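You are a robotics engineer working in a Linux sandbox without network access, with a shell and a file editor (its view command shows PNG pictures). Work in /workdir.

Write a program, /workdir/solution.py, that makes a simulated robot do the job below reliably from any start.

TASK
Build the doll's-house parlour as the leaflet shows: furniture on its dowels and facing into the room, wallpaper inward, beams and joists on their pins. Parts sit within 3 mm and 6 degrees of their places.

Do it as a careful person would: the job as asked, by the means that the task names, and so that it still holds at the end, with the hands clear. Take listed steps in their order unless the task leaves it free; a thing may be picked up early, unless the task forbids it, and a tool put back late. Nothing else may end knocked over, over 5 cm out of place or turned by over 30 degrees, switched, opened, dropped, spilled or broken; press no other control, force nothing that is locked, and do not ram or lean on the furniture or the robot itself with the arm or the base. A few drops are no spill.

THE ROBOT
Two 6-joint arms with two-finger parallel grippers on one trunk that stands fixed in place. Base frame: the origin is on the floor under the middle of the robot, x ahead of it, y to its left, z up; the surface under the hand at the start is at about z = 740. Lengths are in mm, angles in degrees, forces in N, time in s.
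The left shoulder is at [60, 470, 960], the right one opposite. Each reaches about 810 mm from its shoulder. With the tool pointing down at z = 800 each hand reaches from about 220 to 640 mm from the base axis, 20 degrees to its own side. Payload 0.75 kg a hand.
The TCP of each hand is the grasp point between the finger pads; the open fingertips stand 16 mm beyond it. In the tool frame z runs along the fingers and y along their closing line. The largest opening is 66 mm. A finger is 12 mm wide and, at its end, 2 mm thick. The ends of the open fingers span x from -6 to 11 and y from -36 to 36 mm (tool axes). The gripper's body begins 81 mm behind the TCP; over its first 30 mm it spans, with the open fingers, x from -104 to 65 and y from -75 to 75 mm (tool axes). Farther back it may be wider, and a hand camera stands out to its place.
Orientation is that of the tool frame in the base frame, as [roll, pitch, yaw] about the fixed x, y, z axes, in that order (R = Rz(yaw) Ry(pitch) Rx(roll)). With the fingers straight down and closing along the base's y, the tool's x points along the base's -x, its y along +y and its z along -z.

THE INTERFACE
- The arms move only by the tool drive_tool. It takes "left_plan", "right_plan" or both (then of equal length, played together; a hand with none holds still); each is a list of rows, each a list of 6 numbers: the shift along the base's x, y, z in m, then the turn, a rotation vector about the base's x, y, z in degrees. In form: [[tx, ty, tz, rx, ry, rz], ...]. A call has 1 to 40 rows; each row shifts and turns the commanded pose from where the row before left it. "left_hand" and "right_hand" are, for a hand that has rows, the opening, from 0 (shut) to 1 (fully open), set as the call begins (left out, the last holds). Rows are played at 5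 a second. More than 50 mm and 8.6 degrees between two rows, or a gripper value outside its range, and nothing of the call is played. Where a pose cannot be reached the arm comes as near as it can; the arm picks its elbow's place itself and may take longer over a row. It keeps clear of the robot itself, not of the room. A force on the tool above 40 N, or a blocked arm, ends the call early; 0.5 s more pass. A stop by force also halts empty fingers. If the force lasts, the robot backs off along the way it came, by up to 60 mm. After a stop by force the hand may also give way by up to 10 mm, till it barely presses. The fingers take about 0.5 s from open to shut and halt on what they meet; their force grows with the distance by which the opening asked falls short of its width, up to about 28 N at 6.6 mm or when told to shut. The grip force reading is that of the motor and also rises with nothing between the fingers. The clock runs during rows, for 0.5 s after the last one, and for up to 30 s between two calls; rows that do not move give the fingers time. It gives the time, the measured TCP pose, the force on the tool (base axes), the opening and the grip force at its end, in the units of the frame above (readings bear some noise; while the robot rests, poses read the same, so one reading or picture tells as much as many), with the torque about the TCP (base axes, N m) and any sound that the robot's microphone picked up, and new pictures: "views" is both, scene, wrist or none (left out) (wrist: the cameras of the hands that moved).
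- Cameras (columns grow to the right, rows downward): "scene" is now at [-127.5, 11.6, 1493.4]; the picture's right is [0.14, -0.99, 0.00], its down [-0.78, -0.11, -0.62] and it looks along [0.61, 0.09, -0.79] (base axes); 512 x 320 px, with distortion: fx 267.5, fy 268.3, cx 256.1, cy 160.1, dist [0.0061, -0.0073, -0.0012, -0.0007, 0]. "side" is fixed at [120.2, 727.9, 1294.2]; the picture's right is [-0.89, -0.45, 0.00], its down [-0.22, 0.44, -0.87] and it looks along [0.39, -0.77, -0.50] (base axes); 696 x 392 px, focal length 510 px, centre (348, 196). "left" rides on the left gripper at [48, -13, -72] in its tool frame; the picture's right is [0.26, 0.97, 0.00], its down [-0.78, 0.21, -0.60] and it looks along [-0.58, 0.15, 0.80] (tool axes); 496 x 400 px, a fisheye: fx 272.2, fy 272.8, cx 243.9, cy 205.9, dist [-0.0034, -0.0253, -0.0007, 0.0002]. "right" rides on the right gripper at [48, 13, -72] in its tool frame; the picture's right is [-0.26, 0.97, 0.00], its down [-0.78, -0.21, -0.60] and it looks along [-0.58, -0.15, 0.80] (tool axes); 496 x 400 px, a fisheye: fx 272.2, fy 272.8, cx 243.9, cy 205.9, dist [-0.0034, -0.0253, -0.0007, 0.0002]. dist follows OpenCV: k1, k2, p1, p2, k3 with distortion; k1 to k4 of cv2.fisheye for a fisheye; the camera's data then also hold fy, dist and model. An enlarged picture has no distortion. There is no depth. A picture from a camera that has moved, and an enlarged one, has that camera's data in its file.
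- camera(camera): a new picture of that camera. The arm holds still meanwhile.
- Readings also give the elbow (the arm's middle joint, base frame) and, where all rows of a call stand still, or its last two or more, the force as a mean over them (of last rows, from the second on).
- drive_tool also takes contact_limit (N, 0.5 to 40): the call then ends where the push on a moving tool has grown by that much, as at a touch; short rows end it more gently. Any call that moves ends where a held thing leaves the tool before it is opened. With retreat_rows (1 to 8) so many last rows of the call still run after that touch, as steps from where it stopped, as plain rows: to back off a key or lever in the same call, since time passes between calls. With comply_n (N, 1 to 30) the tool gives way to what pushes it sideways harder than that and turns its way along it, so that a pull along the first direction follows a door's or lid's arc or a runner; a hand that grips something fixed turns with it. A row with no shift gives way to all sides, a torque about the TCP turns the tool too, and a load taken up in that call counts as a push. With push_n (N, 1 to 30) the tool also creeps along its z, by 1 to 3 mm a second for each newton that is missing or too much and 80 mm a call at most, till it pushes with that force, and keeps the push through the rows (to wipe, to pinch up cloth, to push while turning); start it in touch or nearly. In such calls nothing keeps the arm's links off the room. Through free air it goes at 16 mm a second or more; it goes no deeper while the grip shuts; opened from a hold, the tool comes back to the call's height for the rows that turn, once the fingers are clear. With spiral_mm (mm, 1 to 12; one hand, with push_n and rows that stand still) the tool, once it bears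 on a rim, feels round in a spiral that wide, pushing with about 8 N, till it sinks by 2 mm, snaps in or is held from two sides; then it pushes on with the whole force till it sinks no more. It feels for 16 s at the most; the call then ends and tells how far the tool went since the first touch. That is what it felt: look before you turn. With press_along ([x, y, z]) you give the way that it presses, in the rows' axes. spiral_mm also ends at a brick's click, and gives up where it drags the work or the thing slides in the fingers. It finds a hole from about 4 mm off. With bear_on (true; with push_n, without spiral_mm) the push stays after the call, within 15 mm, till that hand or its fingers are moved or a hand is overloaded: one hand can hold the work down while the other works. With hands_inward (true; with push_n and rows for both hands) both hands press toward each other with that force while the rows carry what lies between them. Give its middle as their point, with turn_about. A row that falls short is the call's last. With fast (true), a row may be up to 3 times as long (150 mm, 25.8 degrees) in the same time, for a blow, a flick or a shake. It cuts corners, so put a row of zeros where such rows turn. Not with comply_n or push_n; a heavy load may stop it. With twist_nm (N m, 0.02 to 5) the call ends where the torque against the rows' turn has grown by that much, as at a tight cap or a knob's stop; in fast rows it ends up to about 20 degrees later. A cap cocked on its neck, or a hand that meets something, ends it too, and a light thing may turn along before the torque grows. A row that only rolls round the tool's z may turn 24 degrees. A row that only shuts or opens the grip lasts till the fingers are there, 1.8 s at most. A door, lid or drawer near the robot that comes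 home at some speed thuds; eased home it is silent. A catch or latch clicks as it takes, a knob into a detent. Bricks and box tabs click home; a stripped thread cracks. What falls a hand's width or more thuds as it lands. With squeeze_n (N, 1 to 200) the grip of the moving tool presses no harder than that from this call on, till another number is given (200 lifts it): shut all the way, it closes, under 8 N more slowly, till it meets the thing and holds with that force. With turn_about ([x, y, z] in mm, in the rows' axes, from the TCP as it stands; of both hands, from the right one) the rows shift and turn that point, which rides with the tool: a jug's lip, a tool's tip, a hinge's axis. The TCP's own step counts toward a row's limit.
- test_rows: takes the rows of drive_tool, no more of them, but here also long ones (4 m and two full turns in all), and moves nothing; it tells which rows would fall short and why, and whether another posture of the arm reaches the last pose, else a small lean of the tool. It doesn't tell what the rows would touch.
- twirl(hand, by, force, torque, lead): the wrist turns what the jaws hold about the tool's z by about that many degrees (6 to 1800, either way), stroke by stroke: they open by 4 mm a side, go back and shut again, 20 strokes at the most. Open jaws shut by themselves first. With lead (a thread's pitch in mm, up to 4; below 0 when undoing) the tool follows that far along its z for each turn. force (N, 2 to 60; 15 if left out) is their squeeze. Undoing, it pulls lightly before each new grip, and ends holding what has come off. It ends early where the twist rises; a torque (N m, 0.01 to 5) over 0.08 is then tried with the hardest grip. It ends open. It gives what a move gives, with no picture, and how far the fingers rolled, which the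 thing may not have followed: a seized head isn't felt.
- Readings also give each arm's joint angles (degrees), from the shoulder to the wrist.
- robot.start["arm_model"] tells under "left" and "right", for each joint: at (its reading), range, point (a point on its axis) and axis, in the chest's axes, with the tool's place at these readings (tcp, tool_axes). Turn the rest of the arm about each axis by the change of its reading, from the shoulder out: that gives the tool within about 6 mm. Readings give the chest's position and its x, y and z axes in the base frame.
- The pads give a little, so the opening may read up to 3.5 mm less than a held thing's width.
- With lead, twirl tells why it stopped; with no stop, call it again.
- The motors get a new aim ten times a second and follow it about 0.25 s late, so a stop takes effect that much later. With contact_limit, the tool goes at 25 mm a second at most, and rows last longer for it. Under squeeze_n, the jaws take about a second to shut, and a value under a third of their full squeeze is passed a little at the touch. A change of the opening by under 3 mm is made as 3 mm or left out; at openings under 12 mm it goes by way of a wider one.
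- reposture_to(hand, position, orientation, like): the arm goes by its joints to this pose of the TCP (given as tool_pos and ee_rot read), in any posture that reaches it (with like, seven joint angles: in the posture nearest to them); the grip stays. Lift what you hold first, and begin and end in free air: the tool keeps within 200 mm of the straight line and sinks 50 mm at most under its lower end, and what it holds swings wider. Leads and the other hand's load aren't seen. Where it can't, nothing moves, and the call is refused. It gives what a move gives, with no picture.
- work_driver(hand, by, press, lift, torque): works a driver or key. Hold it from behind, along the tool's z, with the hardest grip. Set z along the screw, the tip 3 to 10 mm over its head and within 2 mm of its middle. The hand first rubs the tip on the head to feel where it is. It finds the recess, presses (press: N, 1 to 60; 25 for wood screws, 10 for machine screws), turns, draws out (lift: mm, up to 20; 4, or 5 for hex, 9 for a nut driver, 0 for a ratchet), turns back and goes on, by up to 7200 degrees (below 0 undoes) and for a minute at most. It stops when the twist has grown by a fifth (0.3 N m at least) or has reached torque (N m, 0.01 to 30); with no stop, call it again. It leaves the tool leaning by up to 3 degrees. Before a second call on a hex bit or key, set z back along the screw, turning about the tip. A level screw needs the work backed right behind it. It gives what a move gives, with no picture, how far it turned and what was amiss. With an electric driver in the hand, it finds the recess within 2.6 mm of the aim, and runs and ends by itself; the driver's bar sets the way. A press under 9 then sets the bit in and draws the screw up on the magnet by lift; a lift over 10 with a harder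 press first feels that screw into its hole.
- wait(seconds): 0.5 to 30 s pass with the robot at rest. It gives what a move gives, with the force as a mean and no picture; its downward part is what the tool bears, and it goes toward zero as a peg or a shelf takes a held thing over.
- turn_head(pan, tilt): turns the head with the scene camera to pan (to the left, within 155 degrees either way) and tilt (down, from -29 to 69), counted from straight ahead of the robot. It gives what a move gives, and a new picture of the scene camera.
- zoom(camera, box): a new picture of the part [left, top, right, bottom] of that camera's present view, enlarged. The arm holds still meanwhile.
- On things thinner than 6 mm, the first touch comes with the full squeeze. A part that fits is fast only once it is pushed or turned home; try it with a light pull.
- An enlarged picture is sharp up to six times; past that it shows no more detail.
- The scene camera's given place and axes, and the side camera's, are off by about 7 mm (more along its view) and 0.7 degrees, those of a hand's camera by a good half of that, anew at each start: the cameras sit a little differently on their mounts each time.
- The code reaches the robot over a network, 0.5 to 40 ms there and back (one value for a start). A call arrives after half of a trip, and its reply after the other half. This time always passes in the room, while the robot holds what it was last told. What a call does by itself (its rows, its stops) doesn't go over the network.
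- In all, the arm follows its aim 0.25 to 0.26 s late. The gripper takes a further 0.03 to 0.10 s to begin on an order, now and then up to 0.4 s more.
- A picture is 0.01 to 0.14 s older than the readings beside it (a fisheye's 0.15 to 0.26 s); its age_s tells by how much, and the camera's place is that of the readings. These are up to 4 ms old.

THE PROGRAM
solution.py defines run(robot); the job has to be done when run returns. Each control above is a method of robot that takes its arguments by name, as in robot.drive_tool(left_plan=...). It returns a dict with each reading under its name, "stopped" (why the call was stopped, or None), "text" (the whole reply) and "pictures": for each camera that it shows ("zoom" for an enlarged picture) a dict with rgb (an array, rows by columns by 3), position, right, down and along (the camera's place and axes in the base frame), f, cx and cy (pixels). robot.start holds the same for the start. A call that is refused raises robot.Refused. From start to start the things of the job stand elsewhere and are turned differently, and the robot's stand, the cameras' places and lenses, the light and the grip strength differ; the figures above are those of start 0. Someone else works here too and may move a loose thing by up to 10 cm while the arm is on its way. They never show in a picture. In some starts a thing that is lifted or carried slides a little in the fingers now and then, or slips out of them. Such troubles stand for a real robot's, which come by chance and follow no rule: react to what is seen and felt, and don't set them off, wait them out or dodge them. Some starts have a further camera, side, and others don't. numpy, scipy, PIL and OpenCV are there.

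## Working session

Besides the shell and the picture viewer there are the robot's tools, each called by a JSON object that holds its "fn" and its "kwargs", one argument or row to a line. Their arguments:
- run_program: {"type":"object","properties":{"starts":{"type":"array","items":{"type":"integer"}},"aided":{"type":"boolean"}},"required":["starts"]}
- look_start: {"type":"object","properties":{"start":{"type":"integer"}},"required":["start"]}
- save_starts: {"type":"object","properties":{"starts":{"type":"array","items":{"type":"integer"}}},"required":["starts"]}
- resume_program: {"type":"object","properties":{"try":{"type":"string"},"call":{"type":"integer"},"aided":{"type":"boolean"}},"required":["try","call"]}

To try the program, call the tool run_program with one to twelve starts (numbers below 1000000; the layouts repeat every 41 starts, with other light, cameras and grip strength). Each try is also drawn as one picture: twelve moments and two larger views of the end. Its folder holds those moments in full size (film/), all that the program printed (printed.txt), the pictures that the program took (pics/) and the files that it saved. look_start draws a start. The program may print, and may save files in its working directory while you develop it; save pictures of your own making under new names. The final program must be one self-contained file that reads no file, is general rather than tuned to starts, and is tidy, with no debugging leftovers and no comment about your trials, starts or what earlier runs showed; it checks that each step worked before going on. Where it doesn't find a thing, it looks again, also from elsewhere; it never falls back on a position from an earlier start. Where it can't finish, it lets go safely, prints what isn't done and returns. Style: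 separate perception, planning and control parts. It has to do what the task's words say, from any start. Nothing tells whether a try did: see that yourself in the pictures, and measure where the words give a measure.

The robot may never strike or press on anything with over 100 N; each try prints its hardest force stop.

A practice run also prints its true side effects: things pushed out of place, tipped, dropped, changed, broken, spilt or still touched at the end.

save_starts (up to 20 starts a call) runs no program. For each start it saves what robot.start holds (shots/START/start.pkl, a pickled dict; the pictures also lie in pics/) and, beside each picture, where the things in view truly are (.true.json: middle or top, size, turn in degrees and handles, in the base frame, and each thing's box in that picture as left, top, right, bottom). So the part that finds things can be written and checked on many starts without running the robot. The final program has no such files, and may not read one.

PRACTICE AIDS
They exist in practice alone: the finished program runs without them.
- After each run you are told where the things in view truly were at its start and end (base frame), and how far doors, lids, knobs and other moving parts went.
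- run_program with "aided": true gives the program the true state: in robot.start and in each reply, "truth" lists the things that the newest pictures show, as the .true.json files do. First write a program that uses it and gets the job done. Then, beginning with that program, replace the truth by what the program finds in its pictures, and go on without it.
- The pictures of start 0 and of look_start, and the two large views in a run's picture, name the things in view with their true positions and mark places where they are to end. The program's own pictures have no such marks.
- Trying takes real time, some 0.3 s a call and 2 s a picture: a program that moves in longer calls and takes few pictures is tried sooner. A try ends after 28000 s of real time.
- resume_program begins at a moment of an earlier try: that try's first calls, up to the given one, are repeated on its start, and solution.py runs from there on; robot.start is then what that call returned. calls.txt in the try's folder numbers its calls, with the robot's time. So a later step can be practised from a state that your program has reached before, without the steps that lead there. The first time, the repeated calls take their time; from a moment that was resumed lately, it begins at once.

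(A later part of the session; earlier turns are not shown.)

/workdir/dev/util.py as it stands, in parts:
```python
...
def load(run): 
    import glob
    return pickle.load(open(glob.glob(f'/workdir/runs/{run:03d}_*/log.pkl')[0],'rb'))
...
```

```bash
cd /workdir; cat dev/base.py; cat dev/pm.py; cat dev/P.json; cat dev/util.py dev/mont.py dev/truth.py
```

```text
import numpy as np, pickle, time, os
from scipy.spatial.transform import Rotation as Rot
DOWN=np.diag([-1.,1,-1])
def rot(ax,deg): return Rot.from_rotvec(np.array({'x':[1,0,0],'y':[0,1,0],'z':[0,0,1]}[ax],float)*np.radians(deg)).as_matrix()
class X:
    def __init__(s,robot):
        s.r=robot; s.last=robot.start; s.log=[]; s.cmd={}
        for h in('left','right'): s.cmd[h]=s.pose(h)
    def pose(s,h):
        return np.array(s.last[h+'_tool_pos'],float),Rot.from_euler('xyz',s.last[h+'_ee_rot'],degrees=True).as_matrix()
    def rec(s,r,tag=''):
        if 'left_tool_pos' in r: s.last=r
        d={k:v for k,v in s.last.items() if k not in('pictures','arm_model')}
        d['pictures']=r.get('pictures',{}); d['tag']=tag; d['cmd']={h:(a.copy(),b.copy()) for h,(a,b) in s.cmd.items()}
        if 'truth' in r: d['truth']=r['truth']
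        s.log.append(d); return r
    def go(s,h,p,R=None,step=30,tag='',hold=1,**kw):
        p0,R0=s.cmd[h]; R=R0 if R is None else R; p=np.array(p,float)
        rv=Rot.from_matrix(R@R0.T).as_rotvec(degrees=True)
        n=int(max(1,np.ceil(np.linalg.norm(p-p0)/step),np.ceil(np.linalg.norm(rv)/8)))
        rows=[list((p-p0)/n/1000)+list(rv/n)]*n+[[0]*6]*hold
        s.cmd[h]=(p,R)
        while len(rows)>40:
            s.r.drive_tool(**{h+'_plan':rows[:40]}); rows=rows[40:]
        r=s.rec(s.r.drive_tool(**{h+'_plan':rows},**kw),tag)
        q,Q=s.pose(h)
        print(tag,h,'cmd',np.round(p,1),'err',np.round(q-p,1),'rerr',np.round(Rot.from_matrix(Q@R.T).as_rotvec(degrees=True),1),'F',r[h+'_contact_force'],r['stopped'] or '')
        return r
    def zoom(s,cam,box,tag=''):
        return s.rec(s.r.zoom(camera=cam,box=[int(b) for b in box]),tag)
    def save(s,n='log.pkl'): pickle.dump(s.log,open(n,'wb'))
SH={'left':np.array([60.,470,960]),'right':np.array([60.,-470,960])}
SG={'left':-1,'right':1}
def fk(h,q):
    s=SG[h]
    R=rot('z',s*q[0])@rot('y',q[1]); e=SH[h]+R@[59.5,0,300]
    R=R@rot('y',q[2]); w=e+R@[0,0,300]
    R=R@rot('z',s*q[3])@rot('y',q[4])@rot('z',s*q[5])
    return w+R@[0,0,199.8],R
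def ik(h,p,R,near=None):
    s=SG[h]; w=np.array(p)-199.8*R[:,2]-SH[h]
    a=np.degrees(np.arctan2(w[1],w[0])); d=np.linalg.norm(w); L=np.hypot(59.5,300); off=np.degrees(np.arctan2(59.5,300))
    c=(d*d-L*L-300**2)/(2*L*300)
    if c>1: return None
    b=np.arccos(c)
    q2=np.degrees(np.arctan2(np.hypot(w[0],w[1]),w[2])-np.arctan2(300*np.sin(b),L+300*c))-off
    q3=np.degrees(b)+off
    M=(rot('z',a)@rot('y',q2+q3)).T@R
    q5=np.degrees(np.arccos(np.clip(M[2,2],-1,1))); q4=np.degrees(np.arctan2(M[1,2],M[0,2])); q6=np.degrees(np.arctan2(M[2,1],-M[2,0]))
    return np.array([s*a,q2,q3,s*q4,q5,s*q6])
def tool(az,tilt,roll=0):
    return rot('z',az)@rot('y',-tilt)@DOWN@rot('z',roll)
CAMP={'left':np.array([48.,-13,-72]),'right':np.array([48.,13,-72])}
CAMA={'left':np.array([-.58,.15,.8]),'right':np.array([-.58,-.15,.8])}
def aim(h,target,dist,R):
    return np.array(target,float)-R@(CAMP[h]+dist*CAMA[h])
def goj(s,h,p,R,tag='',hold=1,**kw):
    p0,R0=s.cmd[h]; q0=ik(h,p0,R0); q1=ik(h,p,R)
    n=int(np.ceil(max(np.abs(q1-q0).max()/4,1)))
    rows=[];a,A=p0,R0
    for k in range(1,n+1):
        b,B=fk(h,q0+(q1-q0)*k/n)
        rv=Rot.from_matrix(B@A.T).as_rotvec(degrees=True);m=int(max(1,np.ceil(np.linalg.norm(b-a)/45),np.ceil(np.linalg.norm(rv)/8.4)))
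        rows+=[list((b-a)/1000/m)+list(rv/m)]*m;a,A=b,B
    while rows:
        r=s.r.drive_tool(**{h+'_plan':rows[:40]}); rows=rows[40:]
        if 'reach' in r['text'] or r['stopped']: print(r['text'])
    s.cmd[h]=(a,A)
    return s.go(h,p,R,tag=tag,hold=hold,**kw)
X.goj=goj
"""parametric model for measuring"""
import sys,json,os
sys.path.insert(0,'/workdir/dev')
exec(open('/workdir/src/00_head.py').read()); exec(open('/workdir/src/20_vision.py').read())
from util import load,pics,rect
from mont import mont
MAT,BENCH,PINE,OAK,DARK,RUG,CREAM,BLACK=(98,128,108),(205,165,110),(190,140,88),(200,145,75),(68,54,50),(165,52,52),(225,195,135),(20,18,17)
DOWEL,WALNUT,PALE,STONE,BLUE,DRESS=(205,170,115),(92,56,38),(230,195,135),(205,200,190),(62,78,135),(195,150,90)
P=dict(H=18,fx=83,fy=118,wy=94.5,sk=5.3,mx0=-190,mx1=130,my=400,gx=-30,gs=50,gy=0,
 rx0=-60,rx1=20,ry0=-75.5,ry1=68.5,rb=1.8,ri=9.5,
 fw=8,fh=8,fg=0.5,ffy=60,fsx=50,
 d0x=52,d0y=74.6,d1x=52,d1y=48,d2x=52,d2y=18,d3x=52,d3y=-18,d4x=52.5,d4y=-64,d5x=-18,d5y=33,d6x=-9.5,d6y=-34.5,d7x=-19.5,d7y=-49,dr=2.5,dh=8,dt=2,dr1=1.6,
 prx=-145,pry=272,prw=13,prl=98,prh=15,
 bry=-275,brs=55,brx0=-45,brx1=115,brw=4,brh=8,
 w0=-49,w1=25,w2=94,wry=272,wg=3,ww=8,wl=50,wh=4,wb0=40,wb1=48,wbh=14,wbw=7,
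 fx0=0,fx1=10.5,fy0=-0.8,fy1=1,gx0=-19,gx1=19,gy0=3.3,gy1=21)
if os.path.exists('/workdir/dev/P.json'): P.update(json.load(open('/workdir/dev/P.json')))
def saveP(): json.dump({k:round(float(v),3) for k,v in P.items()},open('/workdir/dev/P.json','w'))
def pm(a): return (-a,a)
def m_mat(p):
    lines=[[(x,-p['my'],0),(x,p['my'],0)] for x in p['gx']+p['gs']*np.arange(-3,4)]+[[(p['mx0'],y,0),(p['mx1'],y,0)] for y in p['gy']+p['gs']*np.arange(-7,8)]
    return Shape([box((p['mx0'],p['mx1']),pm(p['my']),(-0.05,0),MAT),box((p['mx0']+.01,p['mx1']-.01),pm(p['my']-.01),(-10,-0.02),(150,95,50)),
       box((-215,420),pm(560),(-40,-10),BENCH,1e-9)],lines)
def m_floor(p):
    H=p['H'];s=[box(pm(p['fx']),pm(p['fy']),(0,H),DARK),box(pm(p['fx']+.01),pm(p['wy']),(H-.01,H+.02),OAK),
     box((p['rx0'],p['rx1']),(p['ry0'],p['ry1']),(H,H+.04),CREAM,0.3),box((p['rx0']+p['rb'],p['rx1']-p['rb']),(p['ry0']+p['rb'],p['ry1']-p['rb']),(H,H+.06),RUG)]
    for x in pm(65):
        for y in pm(100): s.append(box(x+np.array(pm(p['sk'])),y+np.array(pm(p['sk'])),(H,H+.03),BLACK,0.5))
    for k in range(8): s.append(lathe(p[f'd{k}x'],p[f'd{k}y'],[(p['dr'],H),(p['dr'],H+p['dh']-p['dt']),(p['dr1'],H+p['dh'])],DOWEL,0.5))
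    g=p['fg']
    for sg in(-1,1):
        s.append(box(sg*(p['fx']+g+np.array([0,p['fw']])),pm(p['ffy']),(0,p['fh']),PINE))
        s.append(box(pm(p['fsx']),sg*(p['fy']+g+np.array([0,p['fw']])),(0,p['fh']),PINE))
    i=p['ri'];c=[(p['rx0']+i,p['ry0']+i,H+.06),(p['rx1']-i,p['ry0']+i,H+.06),(p['rx1']-i,p['ry1']-i,H+.06),(p['rx0']+i,p['ry1']-i,H+.06)]
    return Shape(s,[[c[k],c[k-1]] for k in range(4)])
def m_prack(p):
    return Shape([box(p['prx']+np.array(pm(p['prw'])),p['pry']+np.array(pm(p['prl'])),(0,p['prh']),PINE)])
def m_brack(p):
    return Shape([box((p['brx0'],p['brx1']),p['bry']+s*p['brs']+np.array(pm(p['brw'])),(0,p['brh']),PINE) for s in(-1,1)])
def m_wrack(p):
    s=[]
    for k in range(3):
        for a in(-1,1):
            s.append(box(p[f'w{k}']+a*(p['wg']+np.array([0,p['ww']])),p['wry']+np.array(pm(p['wl'])),(0,p['wh']),PINE))
            for b in(-1,1): s.append(box(p[f'w{k}']+a*(p['wg']+np.array([0,p['wbw']])),p['wry']+b*np.array([p['wb0'],p['wb1']]),(p['wh'],p['wbh']),PINE))
    return Shape(s)
def sec(z,x0,x1,y0,y1): return [(x,y,z) for x in(x0,x1) for y in(y0,y1)]
def m_finger(p,side,trust=1,m=0):
    a=sec(16+m,p['fx0']-m,p['fx1']+m,p['fy0']-m,p['fy1']+m);b=sec(-34,p['gx0']-m,p['gx1']+m,p['gy0']-m,p['gy1']+m)
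    c=sec(-34.01,p['gx0']-1-m,p['gx1']+2+m,p['gy0']-.5-m,p['gy1']+1.5+m)+sec(-46,-27-m,30+m,4-m,27+m)+sec(-56,-27-m,30+m,4.5-m,27+m)+sec(-62,-22,24,4.5-m,27)+sec(-78,-20,20,5-m,28)
    f=np.array([1,side,1])
    return Shape([Solid(np.array(a+b)*f,(30,27,25),trust),Solid(np.array(c)*f,(30,27,25),0)])
def toolpose(d,h): return pose(d[h+'_tool_pos'],Rotation.from_euler('xyz',d[h+'_ee_rot'],degrees=True).as_matrix())
def draw(view,outs,scale=2,fit=None):
    im=cv2.resize(view.rgb[...,::-1].clip(0,255).astype(np.uint8),None,fx=scale,fy=scale,interpolation=cv2.INTER_CUBIC)
    for o in outs:
        if not len(o): continue
        o.search(4);pl,su=o.match(np.zeros(len(o)),0.8)
        for q,s in zip(o.pixels,su):
            cv2.circle(im,tuple(np.rint(((q+.5)*scale-.5)*4).astype(int)),3,(0,255,0) if s>0.5 else (0,0,255),-1,cv2.LINE_AA,2)
    return im
class Attached(Body):
    def __init__(s,name,shape,view,rel): s.name,s.shape,s.view,s.rel=name,shape,view,rel
    @property
    def pose(s): return s.view.pose@s.rel
O0=pose((560,20,750))
def statics(p): return [Body('mat',m_mat(p)),Body('floor',m_floor(p)),Body('pr',m_prack(p)),Body('br',m_brack(p)),Body('wr',m_wrack(p))]
MASK={s:m_finger(P,s,0,3) for s in(-1,1)}
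def loc_run(run,O=O0,extra=(),verbose=False):
    st=statics(P)+list(extra);V=[];last=None;sc={}
    for i,(t,k,p,d) in enumerate(pics(load(run))):
        v=View(p);v.pic=p;v.tag=t;v.d=d;v.pose=inverse(O)@v.pose;v.oth=[];v.idx=(run,i)
        h=k if k in('left','right') else (last.hand if k=='zoom' and t.endswith('z') else None)
        v.hand=h
        if h:
            rel=inverse(v.read_pose)@toolpose(d,h)
            v.oth=[Attached('f',MASK[s],v,rel@pose((0,s*d[h+'_opening']/2,0))) for s in(-1,1)]
        if k=='zoom' and h:
            v.pose=last.pose@inverse(last.read_pose)@v.read_pose;v.fit=locate_camera(v,st,v.oth,spread_of(.15,.05));v.parent=last
        elif h:
            v.fit=locate_camera(v,st,v.oth,spread_of(7,2.5));last=v
        else:
            key=tuple(np.round(p['position']))
            if key in sc: v.pose=sc[key].copy()
            v.fit=locate_camera(v,st,v.oth,spread_of(7,0.7) if key not in sc else spread_of(2,0.1))
            if v.fit and v.fit.share>0.5: sc[key]=v.pose
        if verbose: print(i,t,gap(inverse(O)@v.read_pose,v.pose),v.fit and round(v.fit.share,2))
        V.append(v)
    return V
def face(v,T,org,u,w,ur,vr,s=5):
    return rect(v.pic,apply(T,org),T[:3,:3]@u,T[:3,:3]@w,ur,vr,s,v.pose[:3,:3],v.pose[:3,3],5,10)
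gam=lambda im:(255*(im/255.)**0.6).astype(np.uint8)
for k,v in dict(fb=8,fpi=16,fpo=26,fpy=-5,fl=38,fm=48,fH=52,fW=28,fD=9,fby=7,
  dW=23,dD=9,dz1=36,dz2=76,dH=79,dy1=-2,dy2=-5,
  cW=11,cD=8,cb=8,cpw=10,cpy0=-7,cpy1=7,cz1=23,ctw=7.5,cty0=-5,cty1=6,cz2=66,chw=10,chy0=-7,chy1=7,cH=85,cdz=76,cdr=8,
  aW=17,aD=16,ab=8,asw=11,asy=9,asz=20,aaz=29,aH=44,ar=1.5,aW2=17,aD2=16,aD3=16,
  tr0=14,tb=8,tr1=5,tz=27,tr2=21,tH=33,
  pW=9,ps=2.7,pc=5,pB=110,pr=3,pr1=2,pH=10,pt=2,
  wT=2,wH=108,wL=94.5,wS=59.5,wdado=35,dow=19,doh=80,dot=1,wiw=22,wi0=35,wi1=93,wit=2.5,piw=18,pi0=63,pi1=89,pit=2,
  bL=109,bW=9,bH=10,bp=36,bpr=2.5,bpH=9,bhr=3.6,jL=74,jW=6.5,jH=9,jhr=3.2,prx0=-145,pry0=272).items(): P.setdefault(k,v)
def disc(x,y,z,r,c,trust=.5): return moved(lathe(0,0,[(r,0),(r,.05)],c,trust,12),pose((x,y,z),turn(90*X)))
def cushion(xs,ys,zs,r,c):
    pts=[]
    for k in range(3):
        pts+=list(itertools.product(*[(lo,hi) if j==k else (lo+r,hi-r) for j,(lo,hi) in enumerate((xs,ys,zs))]))
    return Solid(pts,c,.6)
def m_fire(p): return Shape([box(pm(p['fW']),pm(p['fD']),(0,p['fb']),STONE),box(pm(p['fW']),pm(p['fD']),(p['fm'],p['fH']),STONE),
   box(pm(p['fpo']),(p['fpy'],p['fD']-.01),(p['fl'],p['fm']),STONE),box(pm(p['fpi']),(p['fby'],p['fD']-.02),(p['fb'],p['fl']),(35,32,30))]+
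   [box(s*np.array([p['fpi'],p['fpo']]),(p['fpy'],p['fD']-.01),(p['fb'],p['fl']),STONE) for s in(-1,1)])
def m_dresser(p): return Shape([box(pm(p['dW']),pm(p['dD']),(0,p['dz1']),DRESS),box(pm(p['dW']),(p['dy1'],p['dD']),(p['dz1'],p['dz2']),DRESS),box(pm(p['dW']),(p['dy2'],p['dD']),(p['dz2'],p['dH']),DRESS)]+
   [box(pm(p['dW']-.1),(p['dy1']-.02,p['dy1']),(p['dz1'],p['dz2']),(150,100,45),.3)]+[disc(x,p['dy1']-.02,z,5,(215,195,160),.4) for x in(-14.5,0,14.5) for z in(47.5,66)])
def m_clock(p): return Shape([box(pm(p['cW']),pm(p['cD']),(0,p['cb']),WALNUT),box(pm(p['cpw']),(p['cpy0'],p['cpy1']),(p['cb'],p['cz1']),WALNUT),box(pm(p['ctw']),(p['cty0'],p['cty1']),(p['cz1'],p['cz2']),WALNUT),box(pm(p['chw']),(p['chy0'],p['chy1']),(p['cz2'],p['cH']),WALNUT),disc(0,p['chy0'],p['cdz'],p['cdr'],(215,195,150))])
def m_chair(p):
    r=p['ar']
    return Shape([box(pm(p['aW']),pm(p['aD']),(0,p['ab']),WALNUT),cushion(pm(p['asw']),(-p['aD3'],p['asy']),(p['ab']-r,p['asz']),r,BLUE),cushion(pm(p['aW2']),(p['asy'],p['aD2']),(p['ab']-r,p['aH']),r,BLUE)]+
      [cushion(sorted(s*np.array([p['asw'],p['aW2']])),(-p['aD3'],p['asy']),(p['ab']-r,p['aaz']),r,BLUE) for s in(-1,1)])
def m_table(p): return Shape([lathe(0,0,[(p['tr0'],0),(p['tr0'],p['tb'])],WALNUT,1,24),lathe(0,0,[(p['tr1'],p['tb']),(p['tr1'],p['tz'])],WALNUT),lathe(0,0,[(p['tr2'],p['tz']),(p['tr2'],p['tH'])],(120,72,48),1,24)])
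def m_post(p):
    B=p['pB']
    return Shape([box(pm(p['pc']),pm(p['pc']),(0,B),WALNUT,.3),lathe(0,0,[(p['pr'],B),(p['pr'],B+p['pH']-p['pt']),(p['pr1'],B+p['pH'])],DOWEL)]+[box(a*np.array([p['ps'],p['pW']]),b*np.array([p['ps'],p['pW']]),(0,B+.01),WALNUT) for a in(-1,1) for b in(-1,1)])
def wall(p,L,c,extra):
    T=p['wT']
    return Shape([box(pm(L),pm(T),(0,p['wH']),(220,185,125)),box(pm(L+.01),(-T-.02,-T),(p['wdado'],p['wH']+.01),c),box(pm(L+.01),(-T-.02,-T),(-.01,p['wdado']),(200,190,165))]+extra)
def m_door(p): return wall(p,p['wS'],(160,95,85),[box(pm(p['dow']),(-p['wT']-p['dot'],-p['wT']),(0.1,p['doh']),(95,62,30))])
def m_window(p): return wall(p,p['wS'],(105,135,80),[box(pm(p['wiw']),(-p['wT']-p['wit'],-p['wT']),(p['wi0'],p['wi1']),(205,200,185))]+[box(pm(p['wiw']-3),(-p['wT']-p['wit']-.02,-p['wT']),(p['wi0']+3.5,p['wi1']-3.5),(120,150,165),.4)])
def m_long(p): return wall(p,p['wL'],(190,160,65),[box(pm(p['piw']),(-p['wT']-p['pit'],-p['wT']),(p['pi0'],p['pi1']),(170,125,35),.5),box(pm(p['piw']-2.5),(-p['wT']-p['pit']-.02,-p['wT']),(p['pi0']+2.5,p['pi1']-2.5),(125,150,135),.4)])
def m_beam(p):
    H=p['bH']
    return Shape([box(pm(p['bL']),pm(p['bW']),(0,H),(110,64,44))]+[lathe(s*p['bp'],0,[(p['bpr'],H),(p['bpr'],H+p['bpH']-2),(1.6,H+p['bpH'])],DOWEL,.6) for s in(-1,1)]+[lathe(s*100,0,[(p['bhr'],H),(p['bhr'],H+.05)],(35,22,18),.4) for s in(-1,1)])
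def m_joist(p):
    H=p['jH']
    return Shape([box(pm(p['jL']),pm(p['jW']),(0,H),PALE)]+[lathe(s*65,0,[(p['jhr'],H),(p['jhr'],H+.05)],(85,60,35),.4) for s in(-1,1)])
def T0(x,y,z,yaw): return upright(x-560,y-20,z-750,yaw)
PARTS0=[('fire',m_fire,T0(436,-81,750,46)),('dresser',m_dresser,T0(442,-399,740,26)),('clock',m_clock,T0(468,-332,750,-90)),('table',m_table,T0(380,-183,750,-89)),('chair',m_chair,T0(444,-211,750,-165)),
 ('long',m_long,T0(655,292,750,-90)),('window',m_window,T0(587,292,750,-90)),('door',m_door,T0(515,292,750,-90)),('beam0',m_beam,T0(614,-255,758,-90)),('beam1',m_beam,T0(662,-255,758,-90)),('joist0',m_joist,T0(523,-255,758,-90)),('joist1',m_joist,T0(566,-256,758,-90))]+[(f'post{k}',m_post,T0(415,214+52*k,765,-90)) for k in range(4)]
STAT=[('mat',m_mat),('floor',m_floor),('pr',m_prack),('br',m_brack),('wr',m_wrack)]
{"H": 17.846, "fx": 83.112, "fy": 118.043, "wy": 94.784, "sk": 5.197, "mx0": -190.03, "mx1": 129.141, "my": 399.851, "gx": -30.552, "gs": 50.0, "gy": -0.424, "rx0": -59.922, "rx1": 19.818, "ry0": -75.975, "ry1": 68.47, "rb": 1.892, "ri": 10.284, "fw": 7.897, "fh": 7.483, "fg": 1.02, "ffy": 59.907, "fsx": 50.016, "d0x": 51.873, "d0y": 73.867, "d1x": 52.027, "d1y": 47.865, "d2x": 52.0, "d2y": 17.821, "d3x": 52.09, "d3y": -18.252, "d4x": 52.933, "d4y": -63.269, "d5x": -18.109, "d5y": 32.037, "d6x": -8.941, "d6y": -34.629, "d7x": -19.261, "d7y": -49.356, "dr": 2.454, "dh": 6.568, "dt": 1.319, "dr1": 1.577, "prx": -145.016, "pry": 272.025, "prw": 15.948, "prl": 95.965, "prh": 13.947, "bry": -275.188, "brs": 54.826, "brx0": -45.054, "brx1": 113.883, "brw": 3.933, "brh": 7.777, "w0": -45.162, "w1": 24.763, "w2": 94.816, "wry": 272.03, "wg": 2.964, "ww": 6.944, "wl": 55.787, "wh": 5.342, "wb0": 46.166, "wb1": 53.814, "wbh": 17.306, "wbw": 6.886, "fx0":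 -1.098, "fx1": 8.865, "fy0": -0.108, "fy1": 1.391, "gx0": -18.665, "gx1": 18.74, "gy0": 4.665, "gy1": 23.448, "fb": 8.256, "fpi": 15.997, "fpo": 25.952, "fpy": -4.921, "fl": 38.215, "fm": 48.277, "fH": 51.715, "fW": 27.989, "fD": 8.943, "fby": 6.413, "dW": 23.008, "dD": 8.904, "dz1": 36.124, "dz2": 76.201, "dH": 78.885, "dy1": -1.801, "dy2": -4.841, "cW": 10.857, "cD": 7.75, "cb": 7.72, "cpw": 9.937, "cpy0": -6.641, "cpy1": 6.615, "cz1": 21.999, "ctw": 7.403, "cty0": -5.219, "cty1": 6.158, "cz2": 64.347, "chw": 9.91, "chy0": -6.814, "chy1": 6.754, "cH": 84.835, "cdz": 74.446, "cdr": 7.577, "aW": 16.855, "aD": 15.812, "ab": 9.238, "asw": 11.018, "asy": 9.23, "asz": 18.621, "aaz": 27.915, "aH": 43.825, "ar": 1.496, "aW2": 16.802, "aD2": 15.831, "aD3": 15.725, "tr0": 13.641, "tb": 7.866, "tr1": 5.592, "tz": 25.975, "tr2": 20.949, "tH": 33.055, "pW": 8.699, "ps": 2.787, "pc": 4.842, "pB": 110.0, "pr": 2.973, "pr1": 2.043, "pH": 10.973, "pt": 1.275, "wT": 1.968, "wH": 107.476, "wL": 94.323, "wS": 59.187, "wdado": 32.859, "dow": 18.822, "doh": 82.493, "dot": 0.503, "wiw": 21.935, "wi0": 34.169, "wi1": 89.797, "wit": 1.465, "piw": 17.799, "pi0": 61.85, "pi1": 87.624, "pit": 1.475, "bL": 108.753, "bW": 8.984, "bH": 9.384, "bp": 35.994, "bpr": 2.337, "bpH": 9.386, "bhr": 3.603, "jL": 73.963, "jW": 6.504, "jH": 8.586, "jhr": 2.931, "prx0": -145.0, "pry0": 272.0}import numpy as np,cv2,pickle
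np.set_printoptions(precision=2,suppress=True,linewidth=170)
def load(run): 
    import glob
    return pickle.load(open(glob.glob(f'/workdir/runs/{run:03d}_*/log.pkl')[0],'rb'))
def camR(p):
    R=np.array([p['right'],p['down'],p['along']],float).T
    u,_,v=np.linalg.svd(R);return u@v
def proj(p,X,R=None,t=None):
    R=camR(p) if R is None else R; t=p['position'] if t is None else t
    c=(np.asarray(X,float)-t)@R
    f=p['f'];fy=p.get('fy',f)
    if p.get('model')=='fisheye':
        r=np.hypot(c[...,0],c[...,1])+1e-9;th=np.arctan2(r,c[...,2]);k=p['dist']
        s=th*(1+k[0]*th**2+k[1]*th**4+k[2]*th**6+k[3]*th**8)/r
        x,y=c[...,0]*s,c[...,1]*s
    else:
        x,y=c[...,0]/c[...,2],c[...,1]/c[...,2]
        if 'dist' in p:
            k=p['dist'];r2=x*x+y*y;s=1+k[0]*r2+k[1]*r2*r2+k[4]*r2**3
            x,y=x*s+2*k[2]*x*y+k[3]*(r2+2*x*x),y*s+k[2]*(r2+2*y*y)+2*k[3]*x*y
    return np.stack([f*x+p['cx'],fy*y+p['cy']],-1)
def rect(p,org,u,v,ur,vr,s=3,R=None,t=None,tick=10,lab=50):
    """image columns run along u from ur[0] to ur[1], rows along v"""
    U=np.linspace(ur[0],ur[1],int(abs(ur[1]-ur[0])*s)+1);V=np.linspace(vr[0],vr[1],int(abs(vr[1]-vr[0])*s)+1)
    X=np.array(org,float)+U[None,:,None]*np.array(u,float)+V[:,None,None]*np.array(v,float)
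    m=proj(p,X,R,t).astype(np.float32)
    im=cv2.remap(p['rgb'][...,::-1].copy(),m[...,0],m[...,1],cv2.INTER_CUBIC)
    for a in range(int(np.ceil(min(ur)/tick))*tick,int(max(ur))+1,tick):
        c=int(round(abs(a-ur[0])*s));cv2.line(im,(c,0),(c,10 if a%lab==0 else 5),(0,255,255),1)
        if a%lab==0: cv2.putText(im,str(a),(c-12,22),0,0.4,(0,255,255),1)
    for a in range(int(np.ceil(min(vr)/tick))*tick,int(max(vr))+1,tick):
        c=int(round(abs(a-vr[0])*s));cv2.line(im,(0,c),(10 if a%lab==0 else 5,c),(0,255,255),1)
        if a%lab==0: cv2.putText(im,str(a),(12,c+4),0,0.4,(0,255,255),1)
    return im
def pics(L):
    out=[]
    for d in L:
        for k,p in d['pictures'].items(): out.append((d['tag'],k,p,d))
    return out
import sys,cv2,numpy as np
def mont(files,out,cols=3,scale=1.0,labels=None):
    ims=[cv2.imread(f) if isinstance(f,str) else f for f in files]
    if scale!=1: ims=[cv2.resize(i,None,fx=scale,fy=scale,interpolation=cv2.INTER_AREA if scale<1 else cv2.INTER_CUBIC) for i in ims]
    h=max(i.shape[0] for i in ims);w=max(i.shape[1] for i in ims)
    rows=(len(ims)+cols-1)//cols
    M=np.zeros((rows*h,cols*w,3),np.uint8)
    for k,i in enumerate(ims):
        r,c=divmod(k,cols);M[r*h:r*h+i.shape[0],c*w:c*w+i.shape[1]]=i
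        lab=labels[k] if labels else (files[k].split('/')[-1] if isinstance(files[k],str) else '')
        cv2.putText(M,str(lab),(c*w+3,r*h+14),cv2.FONT_HERSHEY_SIMPLEX,0.45,(0,255,255),1)
    cv2.imwrite(out,M)
if __name__=='__main__':
    mont(sys.argv[4:],sys.argv[1],int(sys.argv[2]),float(sys.argv[3]))
import json,glob,pickle,sys
def things(s):
    out={}
    for f in glob.glob(f'/workdir/shots/{s}/pics/*.true.json'):
        for t in json.load(open(f))['things']:
            out[(t['name'],tuple(t['centre']))]=t
    return sorted(out.values(),key=lambda t:(t['name'],t['centre']))
if __name__=='__main__':
    for s in range(int(sys.argv[1]),int(sys.argv[2])):
        d=pickle.load(open(f'/workdir/shots/{s}/start.pkl','rb'))
        print('==',s,list(d['pictures']),d['left_tool_pos'],d['right_tool_pos'],d['head pan, tilt'],d['pictures']['scene']['position'],d['chest position'])
        for t in things(s):
            print('   ',t['name'],t['centre'],t['size'],t['yaw'],t['tilt'],t['foot_top_z'],{k:v for k,v in t.items() if k not in('name','centre','size','yaw','tilt','foot_top_z','box')} or '')
```

View /workdir/start0/pics/000_scene.png

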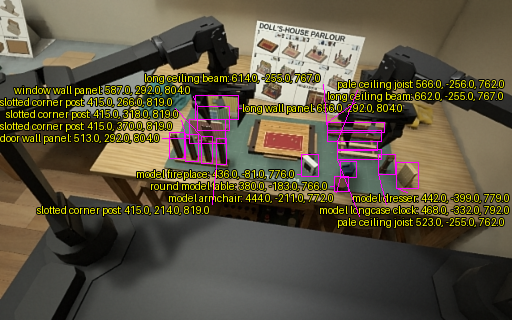

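View /workdir/start0/pics/000_side.png

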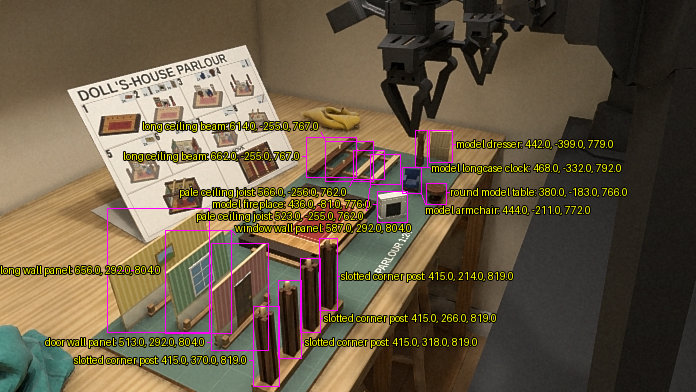

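```bash
cd /workdir; python3 dev/truth.py 0 3; cat dev/e4.py; ls runs/008*; tail -30 runs/008*/printed.txt; python3 -c "
import pickle
d=pickle.load(open('shots/0/start.pkl','rb'))
print(d.keys()); print(d['text']); print(d['arm_model'])"
```

```text
== 0 ['scene', 'right', 'left', 'side'] [316.4, 158.6, 1067.4] [313.1, -164.6, 1040.2] [8.3, 51.8] [-127.5   11.6 1493.4] [0.1, -0.1, 960.0]
    door wall panel [513.0, 292.0, 804.0] [119.0, 5.0, 108.0] -90.0 2 [750.0, 858.0] 
    long ceiling beam [614.0, -255.0, 767.0] [218.0, 18.0, 19.0] -90.0 0 [758.0, 777.0] 
    long ceiling beam [662.0, -255.0, 767.0] [218.0, 18.0, 19.0] -90.0 0 [758.0, 777.0] 
    long wall panel [656.0, 292.0, 804.0] [189.0, 6.0, 108.0] -90.0 2 [750.0, 858.0] 
    model armchair [444.0, -211.0, 772.0] [34.0, 32.0, 44.0] -165.0 0 [750.0, 794.0] 
    model dresser [442.0, -399.0, 779.0] [46.0, 18.0, 79.0] 26.0 0 [740.0, 819.0] 
    model fireplace [436.0, -81.0, 776.0] [56.0, 18.0, 52.0] 46.0 0 [750.0, 802.0] 
    model longcase clock [468.0, -332.0, 792.0] [22.0, 16.0, 85.0] -90.0 0 [750.0, 835.0] 
    pale ceiling joist [523.0, -255.0, 762.0] [148.0, 13.0, 9.0] -90.0 0 [758.0, 767.0] 
    pale ceiling joist [566.0, -256.0, 762.0] [148.0, 13.0, 9.0] -90.0 0 [758.0, 767.0] 
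    round model table [380.0, -183.0, 766.0] [42.0, 42.0, 33.0] -89.0 0 [750.0, 783.0] 
    slotted corner post [415.0, 214.0, 819.0] [18.0, 18.0, 132.0] -90.0 0 [753.0, 885.0] 
    slotted corner post [415.0, 266.0, 819.0] [18.0, 18.0, 132.0] -90.0 0 [753.0, 885.0] 
    slotted corner post [415.0, 318.0, 819.0] [18.0, 18.0, 132.0] -90.0 0 [753.0, 885.0] 
    slotted corner post [415.0, 370.0, 819.0] [18.0, 18.0, 132.0] -90.0 0 [753.0, 885.0] 
    window wall panel [587.0, 292.0, 804.0] [119.0, 7.0, 108.0] -90.0 2 [750.0, 858.0] 
== 1 ['scene', 'right', 'left', 'side'] [349.6, 43.7, 1016.4] [419.7, -391.3, 1046.1] [-13.2, 51.0] [-127.9  -18.6 1494.5] [-0.1, -0.1, 959.9]
    door wall panel [513.0, 142.0, 804.0] [119.0, 5.0, 108.0] -90.0 2 [750.0, 858.0] 
    long ceiling beam [613.0, -429.0, 767.0] [218.0, 18.0, 19.0] 91.0 0 [758.0, 777.0] 
    long ceiling beam [662.0, -405.0, 767.0] [218.0, 18.0, 19.0] -90.0 0 [758.0, 777.0] 
    long wall panel [656.0, 142.0, 804.0] [189.0, 6.0, 108.0] -90.0 2 [750.0, 858.0] 
    model armchair [382.0, -415.0, 772.0] [34.0, 32.0, 44.0] -179.0 0 [750.0, 794.0] 
    model dresser [468.0, -405.0, 789.0] [46.0, 18.0, 79.0] -90.0 0 [750.0, 829.0] 
    model fireplace [386.0, -274.0, 776.0] [56.0, 18.0, 52.0] -95.0 0 [750.0, 802.0] 
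    model longcase clock [468.0, -482.0, 792.0] [22.0, 16.0, 85.0] -90.0 0 [750.0, 835.0] 
    pale ceiling joist [523.0, -405.0, 762.0] [148.0, 13.0, 9.0] -90.0 0 [758.0, 767.0] 
    pale ceiling joist [566.0, -406.0, 762.0] [148.0, 13.0, 9.0] -90.0 0 [758.0, 767.0] 
    round model table [408.0, -345.0, 766.0] [42.0, 42.0, 33.0] -90.0 0 [750.0, 783.0] 
    slotted corner post [415.0, 64.0, 819.0] [18.0, 18.0, 132.0] -90.0 0 [753.0, 885.0] 
    slotted corner post [415.0, 116.0, 819.0] [18.0, 18.0, 132.0] -90.0 0 [753.0, 885.0] 
    slotted corner post [415.0, 168.0, 819.0] [18.0, 18.0, 132.0] -90.0 0 [753.0, 885.0] 
    slotted corner post [415.0, 220.0, 819.0] [18.0, 18.0, 132.0] -90.0 0 [753.0, 885.0] 
    window wall panel [587.0, 142.0, 804.0] [119.0, 7.0, 108.0] -90.0 2 [750.0, 858.0] 
== 2 ['scene', 'right', 'left', 'side'] [345.3, 72.8, 960.9] [382.5, -251.8, 1040.5] [-11.5, 54.1] [-130.8  -15.5 1490.1] [0.1, -0.0, 960.0]
    door wall panel [413.0, 242.0, 804.0] [119.0, 5.0, 108.0] -90.0 2 [750.0, 858.0] 
    long ceiling beam [514.0, -305.0, 767.0] [218.0, 18.0, 19.0] -90.0 0 [758.0, 777.0] 
    long ceiling beam [562.0, -305.0, 767.0] [218.0, 18.0, 19.0] -90.0 0 [758.0, 777.0] 
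    long wall panel [556.0, 242.0, 804.0] [189.0, 6.0, 108.0] -90.0 2 [750.0, 858.0] 
    model armchair [396.0, -453.0, 762.0] [34.0, 32.0, 44.0] 161.0 0 [740.0, 784.0] 
    model dresser [304.0, -490.0, 749.0] [46.0, 18.0, 79.0] -179.0 90 [740.0, 758.0] 
    model fireplace [585.0, -152.0, 776.0] [56.0, 18.0, 52.0] -24.0 0 [750.0, 802.0] 
    model longcase clock [368.0, -382.0, 792.0] [22.0, 16.0, 85.0] -90.0 0 [750.0, 835.0] 
    pale ceiling joist [423.0, -305.0, 762.0] [148.0, 13.0, 9.0] -90.0 0 [758.0, 767.0] 
    pale ceiling joist [466.0, -306.0, 762.0] [148.0, 13.0, 9.0] -90.0 0 [758.0, 767.0] 
    round model table [339.0, -206.0, 766.0] [42.0, 42.0, 33.0] 51.0 0 [750.0, 783.0] 
    slotted corner post [315.0, 164.0, 819.0] [18.0, 18.0, 132.0] -90.0 0 [753.0, 885.0] 
    slotted corner post [315.0, 216.0, 819.0] [18.0, 18.0, 132.0] -90.0 0 [753.0, 885.0] 
    slotted corner post [315.0, 268.0, 819.0] [18.0, 18.0, 132.0] -90.0 0 [753.0, 885.0] 
    slotted corner post [315.0, 320.0, 819.0] [18.0, 18.0, 132.0] -90.0 0 [753.0, 885.0] 
    window wall panel [487.0, 242.0, 804.0] [119.0, 7.0, 108.0] -90.0 2 [750.0, 858.0] 
def run(robot):
    x=X(robot)
    x.go('right',[330,-450,1040],DOWN); x.go('left',[330,450,1040],DOWN)
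    S=robot.start['pictures']['side']
    p=np.array([440.,300,1000]); v=p+[0,0,40]-S['position']; az=np.degrees(np.arctan2(v[1],v[0])); el=np.degrees(np.arcsin(-v[2]/np.linalg.norm(v)))
    for roll in (0,90,180):
        R=tool(az,0)@np.eye(3); R=rot('z',az)@rot('y',el)@DOWN@rot('z',-roll)
        print(ik('left',p,R))
        x.goj('left',p,R,tag='g')
        def px(Xw):
            c=Xw-S['position'];return np.array([c@S['right'],c@S['down']])/(c@S['along'])*S['f']+[S['cx'],S['cy']]
        c=px(p-R[:,2]*25); x.zoom('side',[c[0]-100,c[1]-56,c[0]+100,c[1]+56],'grip')
        c=px(p-R[:,2]*80); x.zoom('side',[c[0]-200,max(0,c[1]-130),c[0]+200,c[1]+110],'grip')
        if roll==0:
            x.go('left',p,R,hold=4,left_hand=0)
            c=px(p-R[:,2]*25); x.zoom('side',[c[0]-100,c[1]-56,c[0]+100,c[1]+56],'grip')
            x.go('left',p,R,hold=4,left_hand=1)
    x.goj('left',[330,450,1040],DOWN)
    def shot(h,target,dist,R,tag,zs=True):
        p=aim(h,target,dist,R); q=ik(h,p,R)
        up=ik(h,[p[0],p[1],max(p[2],930)],R)
        if q is None or up is None or up[2]<15 or abs(q[5])>170: print('skip',tag); return
        print(tag,np.round(q))
        p0,R0=x.cmd[h]
        x.go(h,[p0[0],p0[1],max(p0[2],930)],R0);x.goj(h,[p[0],p[1],max(p[2],930)],R)
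        x.go(h,p,R,views='wrist',tag=tag,hold=2)
        if zs: x.zoom(h,[184,146,304,266],tag+'z')
    for az,t in ((-44,10),(40,15),(130,-5)):
        shot('right',[436,-81,776],220,tool(az,t),'fire')
    for az,t in ((-60,10),(10,15),(100,10),(170,0)):
        shot('right',[444,-211,772],230,tool(az,t),'chair')
    for az,t in ((-130,10),(-70,20),(0,20),(60,20),(116,20),(170,10)):
        shot('right',[455,-365,785],270,tool(az,t),'dress')
    shot('right',[380,-183,766],220,tool(60,20),'table')
    x.save()
calls.txt
film
film.png
log.pkl
pics
printed.txt
solution.py
 right cmd [ 524.4 -247.   930. ] err [-2.7 -3.2 -2.2] rerr [-1.4  2.  -0.6] F [-5.3, -2.3, -0.3] 
chair right cmd [ 524.4 -247.   884. ] err [-0.7 -2.   3. ] rerr [-1.1  1.4 -0.6] F [0.2, 0.2, 1.0] 
dress [ 22.  49.  42.  -5.  98. 152.]
 right cmd [ 524.4 -247.   930. ] err [ -3.9  -3.6 -15. ] rerr [-2.   3.4 -0.5] F [0.2, -0.3, -1.7] 
 right cmd [ 560.9 -281.6  930. ] err [-3.   2.5 -2.1] rerr [-1.4  1.1  0.7] F [-5.3, -2.0, -1.5] 
dress right cmd [ 560.9 -281.6  908. ] err [-3.3  2.3 -9.7] rerr [-1.7  1.7  0.6] F [5.0, 1.6, 1.0] 
dress [ 43.  29.  85. -19.  75. 119.]
 right cmd [ 560.9 -281.6  930. ] err [-4.9  2.1 -8.6] rerr [-1.7  1.7  0.2] F [-4.2, -1.3, -1.9] 
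 right cmd [ 429.1 -213.4  930. ] err [-0.8 -1.7 -6.1] rerr [-1.4  0.1 -0.3] F [3.7, 3.4, -0.7] 
dress right cmd [ 429.1 -213.4  883.2] err [-2.2 -2.6  3.1] rerr [-0.9 -0.4  0.2] F [-1.0, -0.7, 1.2] 
dress [ 37. -13. 143. -21.  35.  53.]
 right cmd [ 429.1 -213.4  930. ] err [-4.2 -5.3 -9.5] rerr [-2.2  0.6 -0.3] F [-0.1, -0.1, -1.4] 
 right cmd [ 303.7 -337.5  930. ] err [-1.2  0.6  2.7] rerr [ 0.5 -0.   0.1] F [1.7, 1.4, 0.2] 
dress right cmd [ 303.7 -337.5  883.2] err [-0.4  0.9  4.6] rerr [ 0.7 -0.5  0.6] F [-0.3, 0.4, 1.9] 
dress [-15.  -4. 133.  26.  48. -93.]
 right cmd [ 303.7 -337.5  930. ] err [-4.4 -2.9 -3.2] rerr [-0.   0.5  0. ] F [0.0, 0.4, -1.9] 
 right cmd [ 355.5 -482.3  930. ] err [-4.7  3.2  1.9] rerr [1.2 1.6 0.1] F [-1.5, 1.3, 0.2] 
dress right cmd [ 355.5 -482.3  883.2] err [-1.8  2.6  6.1] rerr [1.1 1.  0.1] F [0.4, 0.8, 1.8] 
dress [ -13.   30.   83.   16.   80. -133.]
 right cmd [ 355.5 -482.3  930. ] err [-6.5  2.9 -3.7] rerr [1.5 2.2 0.7] F [0.7, 0.4, -2.1] 
 right cmd [ 496.6 -513.   930. ] err [-4.2 -0.7 -0.1] rerr [ 0.4  2.2 -0.8] F [-3.7, 0.8, 0.3] 
dress right cmd [ 496.6 -513.   883.2] err [-1.2 -1.9  2.5] rerr [ 0.2  1.7 -0.7] F [0.8, -0.3, 1.4] 
dress [   5.   46.   48.    3.   96. -165.]
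 right cmd [ 496.6 -513.   930. ] err [ -6.4  -0.6 -13.4] rerr [0.8 3.6 0.3] F [-0.2, -0.6, -1.4] 
 right cmd [ 580.2 -415.   930. ] err [-2.9 -0.9 -1.2] rerr [-1.   2.  -0.4] F [2.5, -0.1, 1.1] 
dress right cmd [ 580.2 -415.   908. ] err [-2.4 -0.8 -0.5] rerr [-1.   2.  -0.3] F [1.2, -0.1, -0.3] 
table [ 34.   2. 139.  23.  22. -47.]
 right cmd [ 580.2 -415.   930. ] err [-3.1 -0.7 -1.2] rerr [-1.   2.2 -0.2] F [-6.7, -0.4, -0.3] 
 right cmd [ 307.5 -268.6  930. ] err [-0.8 -2.4  2. ] rerr [0.4 1.3 0.3] F [2.9, 0.7, -0.3] 
table right cmd [ 307.5 -268.6  836.5] err [-0.7 -0.4  6.3] rerr [ 1.   0.8 -0.3] F [0.4, -0.6, 2.1] 
dict_keys(['stopped', 'text', 'time', 'left_tool_pos', 'left_ee_rot', 'left_contact_force', 'left_ft_torque', 'left_opening', 'left_gripper_force', 'left_joint angles', 'left_elbow', 'right_tool_pos', 'right_ee_rot', 'right_contact_force', 'right_ft_torque', 'right_opening', 'right_gripper_force', 'right_joint angles', 'right_elbow', 'chest position', 'chest axes', 'head pan, tilt', 'pictures', 'arm_model'])
time: 0.0
left_tool_pos: [316.4, 158.6, 1067.4]
left_ee_rot: [179.1, -0.9, 179.8]
left_contact_force: [0.0, -0.5, -0.1]
left_ft_torque: [0.01, -0.01, -0.01]
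left_opening: 65.9
left_gripper_force: 0.0
left_joint angles: [50.5, 9.5, 0.0, 76.4, 0.1, 95.3, 50.2]
left_elbow: [129.1, 386.0, 1246.2]
right_tool_pos: [313.1, -164.6, 1040.2]
right_ee_rot: [-179.2, -0.7, -179.7]
right_contact_force: [0.6, 0.4, -0.1]
right_ft_torque: [-0.02, 0.02, -0.03]
right_opening: 65.9
right_gripper_force: 0.2
right_joint angles: [50.3, 8.0, 0.0, 83.7, 0.1, 89.4, 50.0]
right_elbow: [124.0, -392.1, 1248.8]
chest position: [0.1, -0.1, 960.0]
chest axes: [[1.0, 0.0, 0.0], [0.0, 1.0, 0.0], [0.0, 0.0, 1.0]]
head pan, tilt: [8.3, 51.8]
{'left': {'at': [50.47, 9.54, 0.0, 76.44, 0.12, 95.31, 50.23], 'range': [[-175.0, 175.0], [-104.0, 70.0], [0.0, 0.0], [2.0, 178.0], [-175.0, 175.0], [-105.0, 126.0], [-175.0, 175.0]], 'point': [[60.0, 470.0, -48.0], [60.0, 470.0, 0.0], [60.0, 470.0, 0.0], [129.0, 386.4, 286.0], [256.0, 232.5, 300.0], [319.5, 155.5, 307.0], [317.8, 157.2, 202.3]], 'axis': [[0.0, 0.0, -1.0], [0.7713, 0.6365, 0.0], [0.0, 0.0, 0.0], [0.7713, 0.6365, 0.0], [-0.635, 0.7694, -0.0701], [0.7714, 0.6364, -0.0022], [0.016, -0.0161, 0.9997]], 'slides': [False, False, False, False, False, False, False], 'tcp': [316.4, 158.8, 107.3], 'tool_axes': [[-0.9999, 0.0034, 0.0153], [0.0036, 0.9999, 0.016], [-0.0152, 0.016, -0.9998]]}, 'right': {'at': [50.34, 7.99, 0.0, 83.74, 0.07, 89.41, 50.04], 'range': [[-175.0, 175.0], [-104.0, 70.0], [0.0, 0.0], [2.0, 178.0], [-175.0, 175.0], [-105.0, 126.0], [-175.0, 175.0]], 'point': [[60.0, -470.0, -48.1], [60.0, -470.0, 0.0], [60.0, -470.0, 0.0], [124.2, -392.5, 288.8], [251.8, -238.6, 282.8], [315.6, -161.6, 279.8], [314.2, -163.2, 175.0]], 'axis': [[0.0, 0.0, 1.0], [-0.7699, 0.6382, 0.0], [0.0, 0.0, 0.0], [-0.7699, 0.6382, 0.0], [0.6379, 0.7695, -0.0302], [-0.7698, 0.6382, 0.0012], [-0.0136, -0.0145, -0.9998]], 'slides':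 [False, False, False, False, False, False, False], 'tcp': [313.0, -164.5, 80.1], 'tool_axes': [[-0.9999, -0.0044, 0.0129], [-0.0046, 0.9999, -0.0144], [-0.0128, -0.0145, -0.9998]]}}
```

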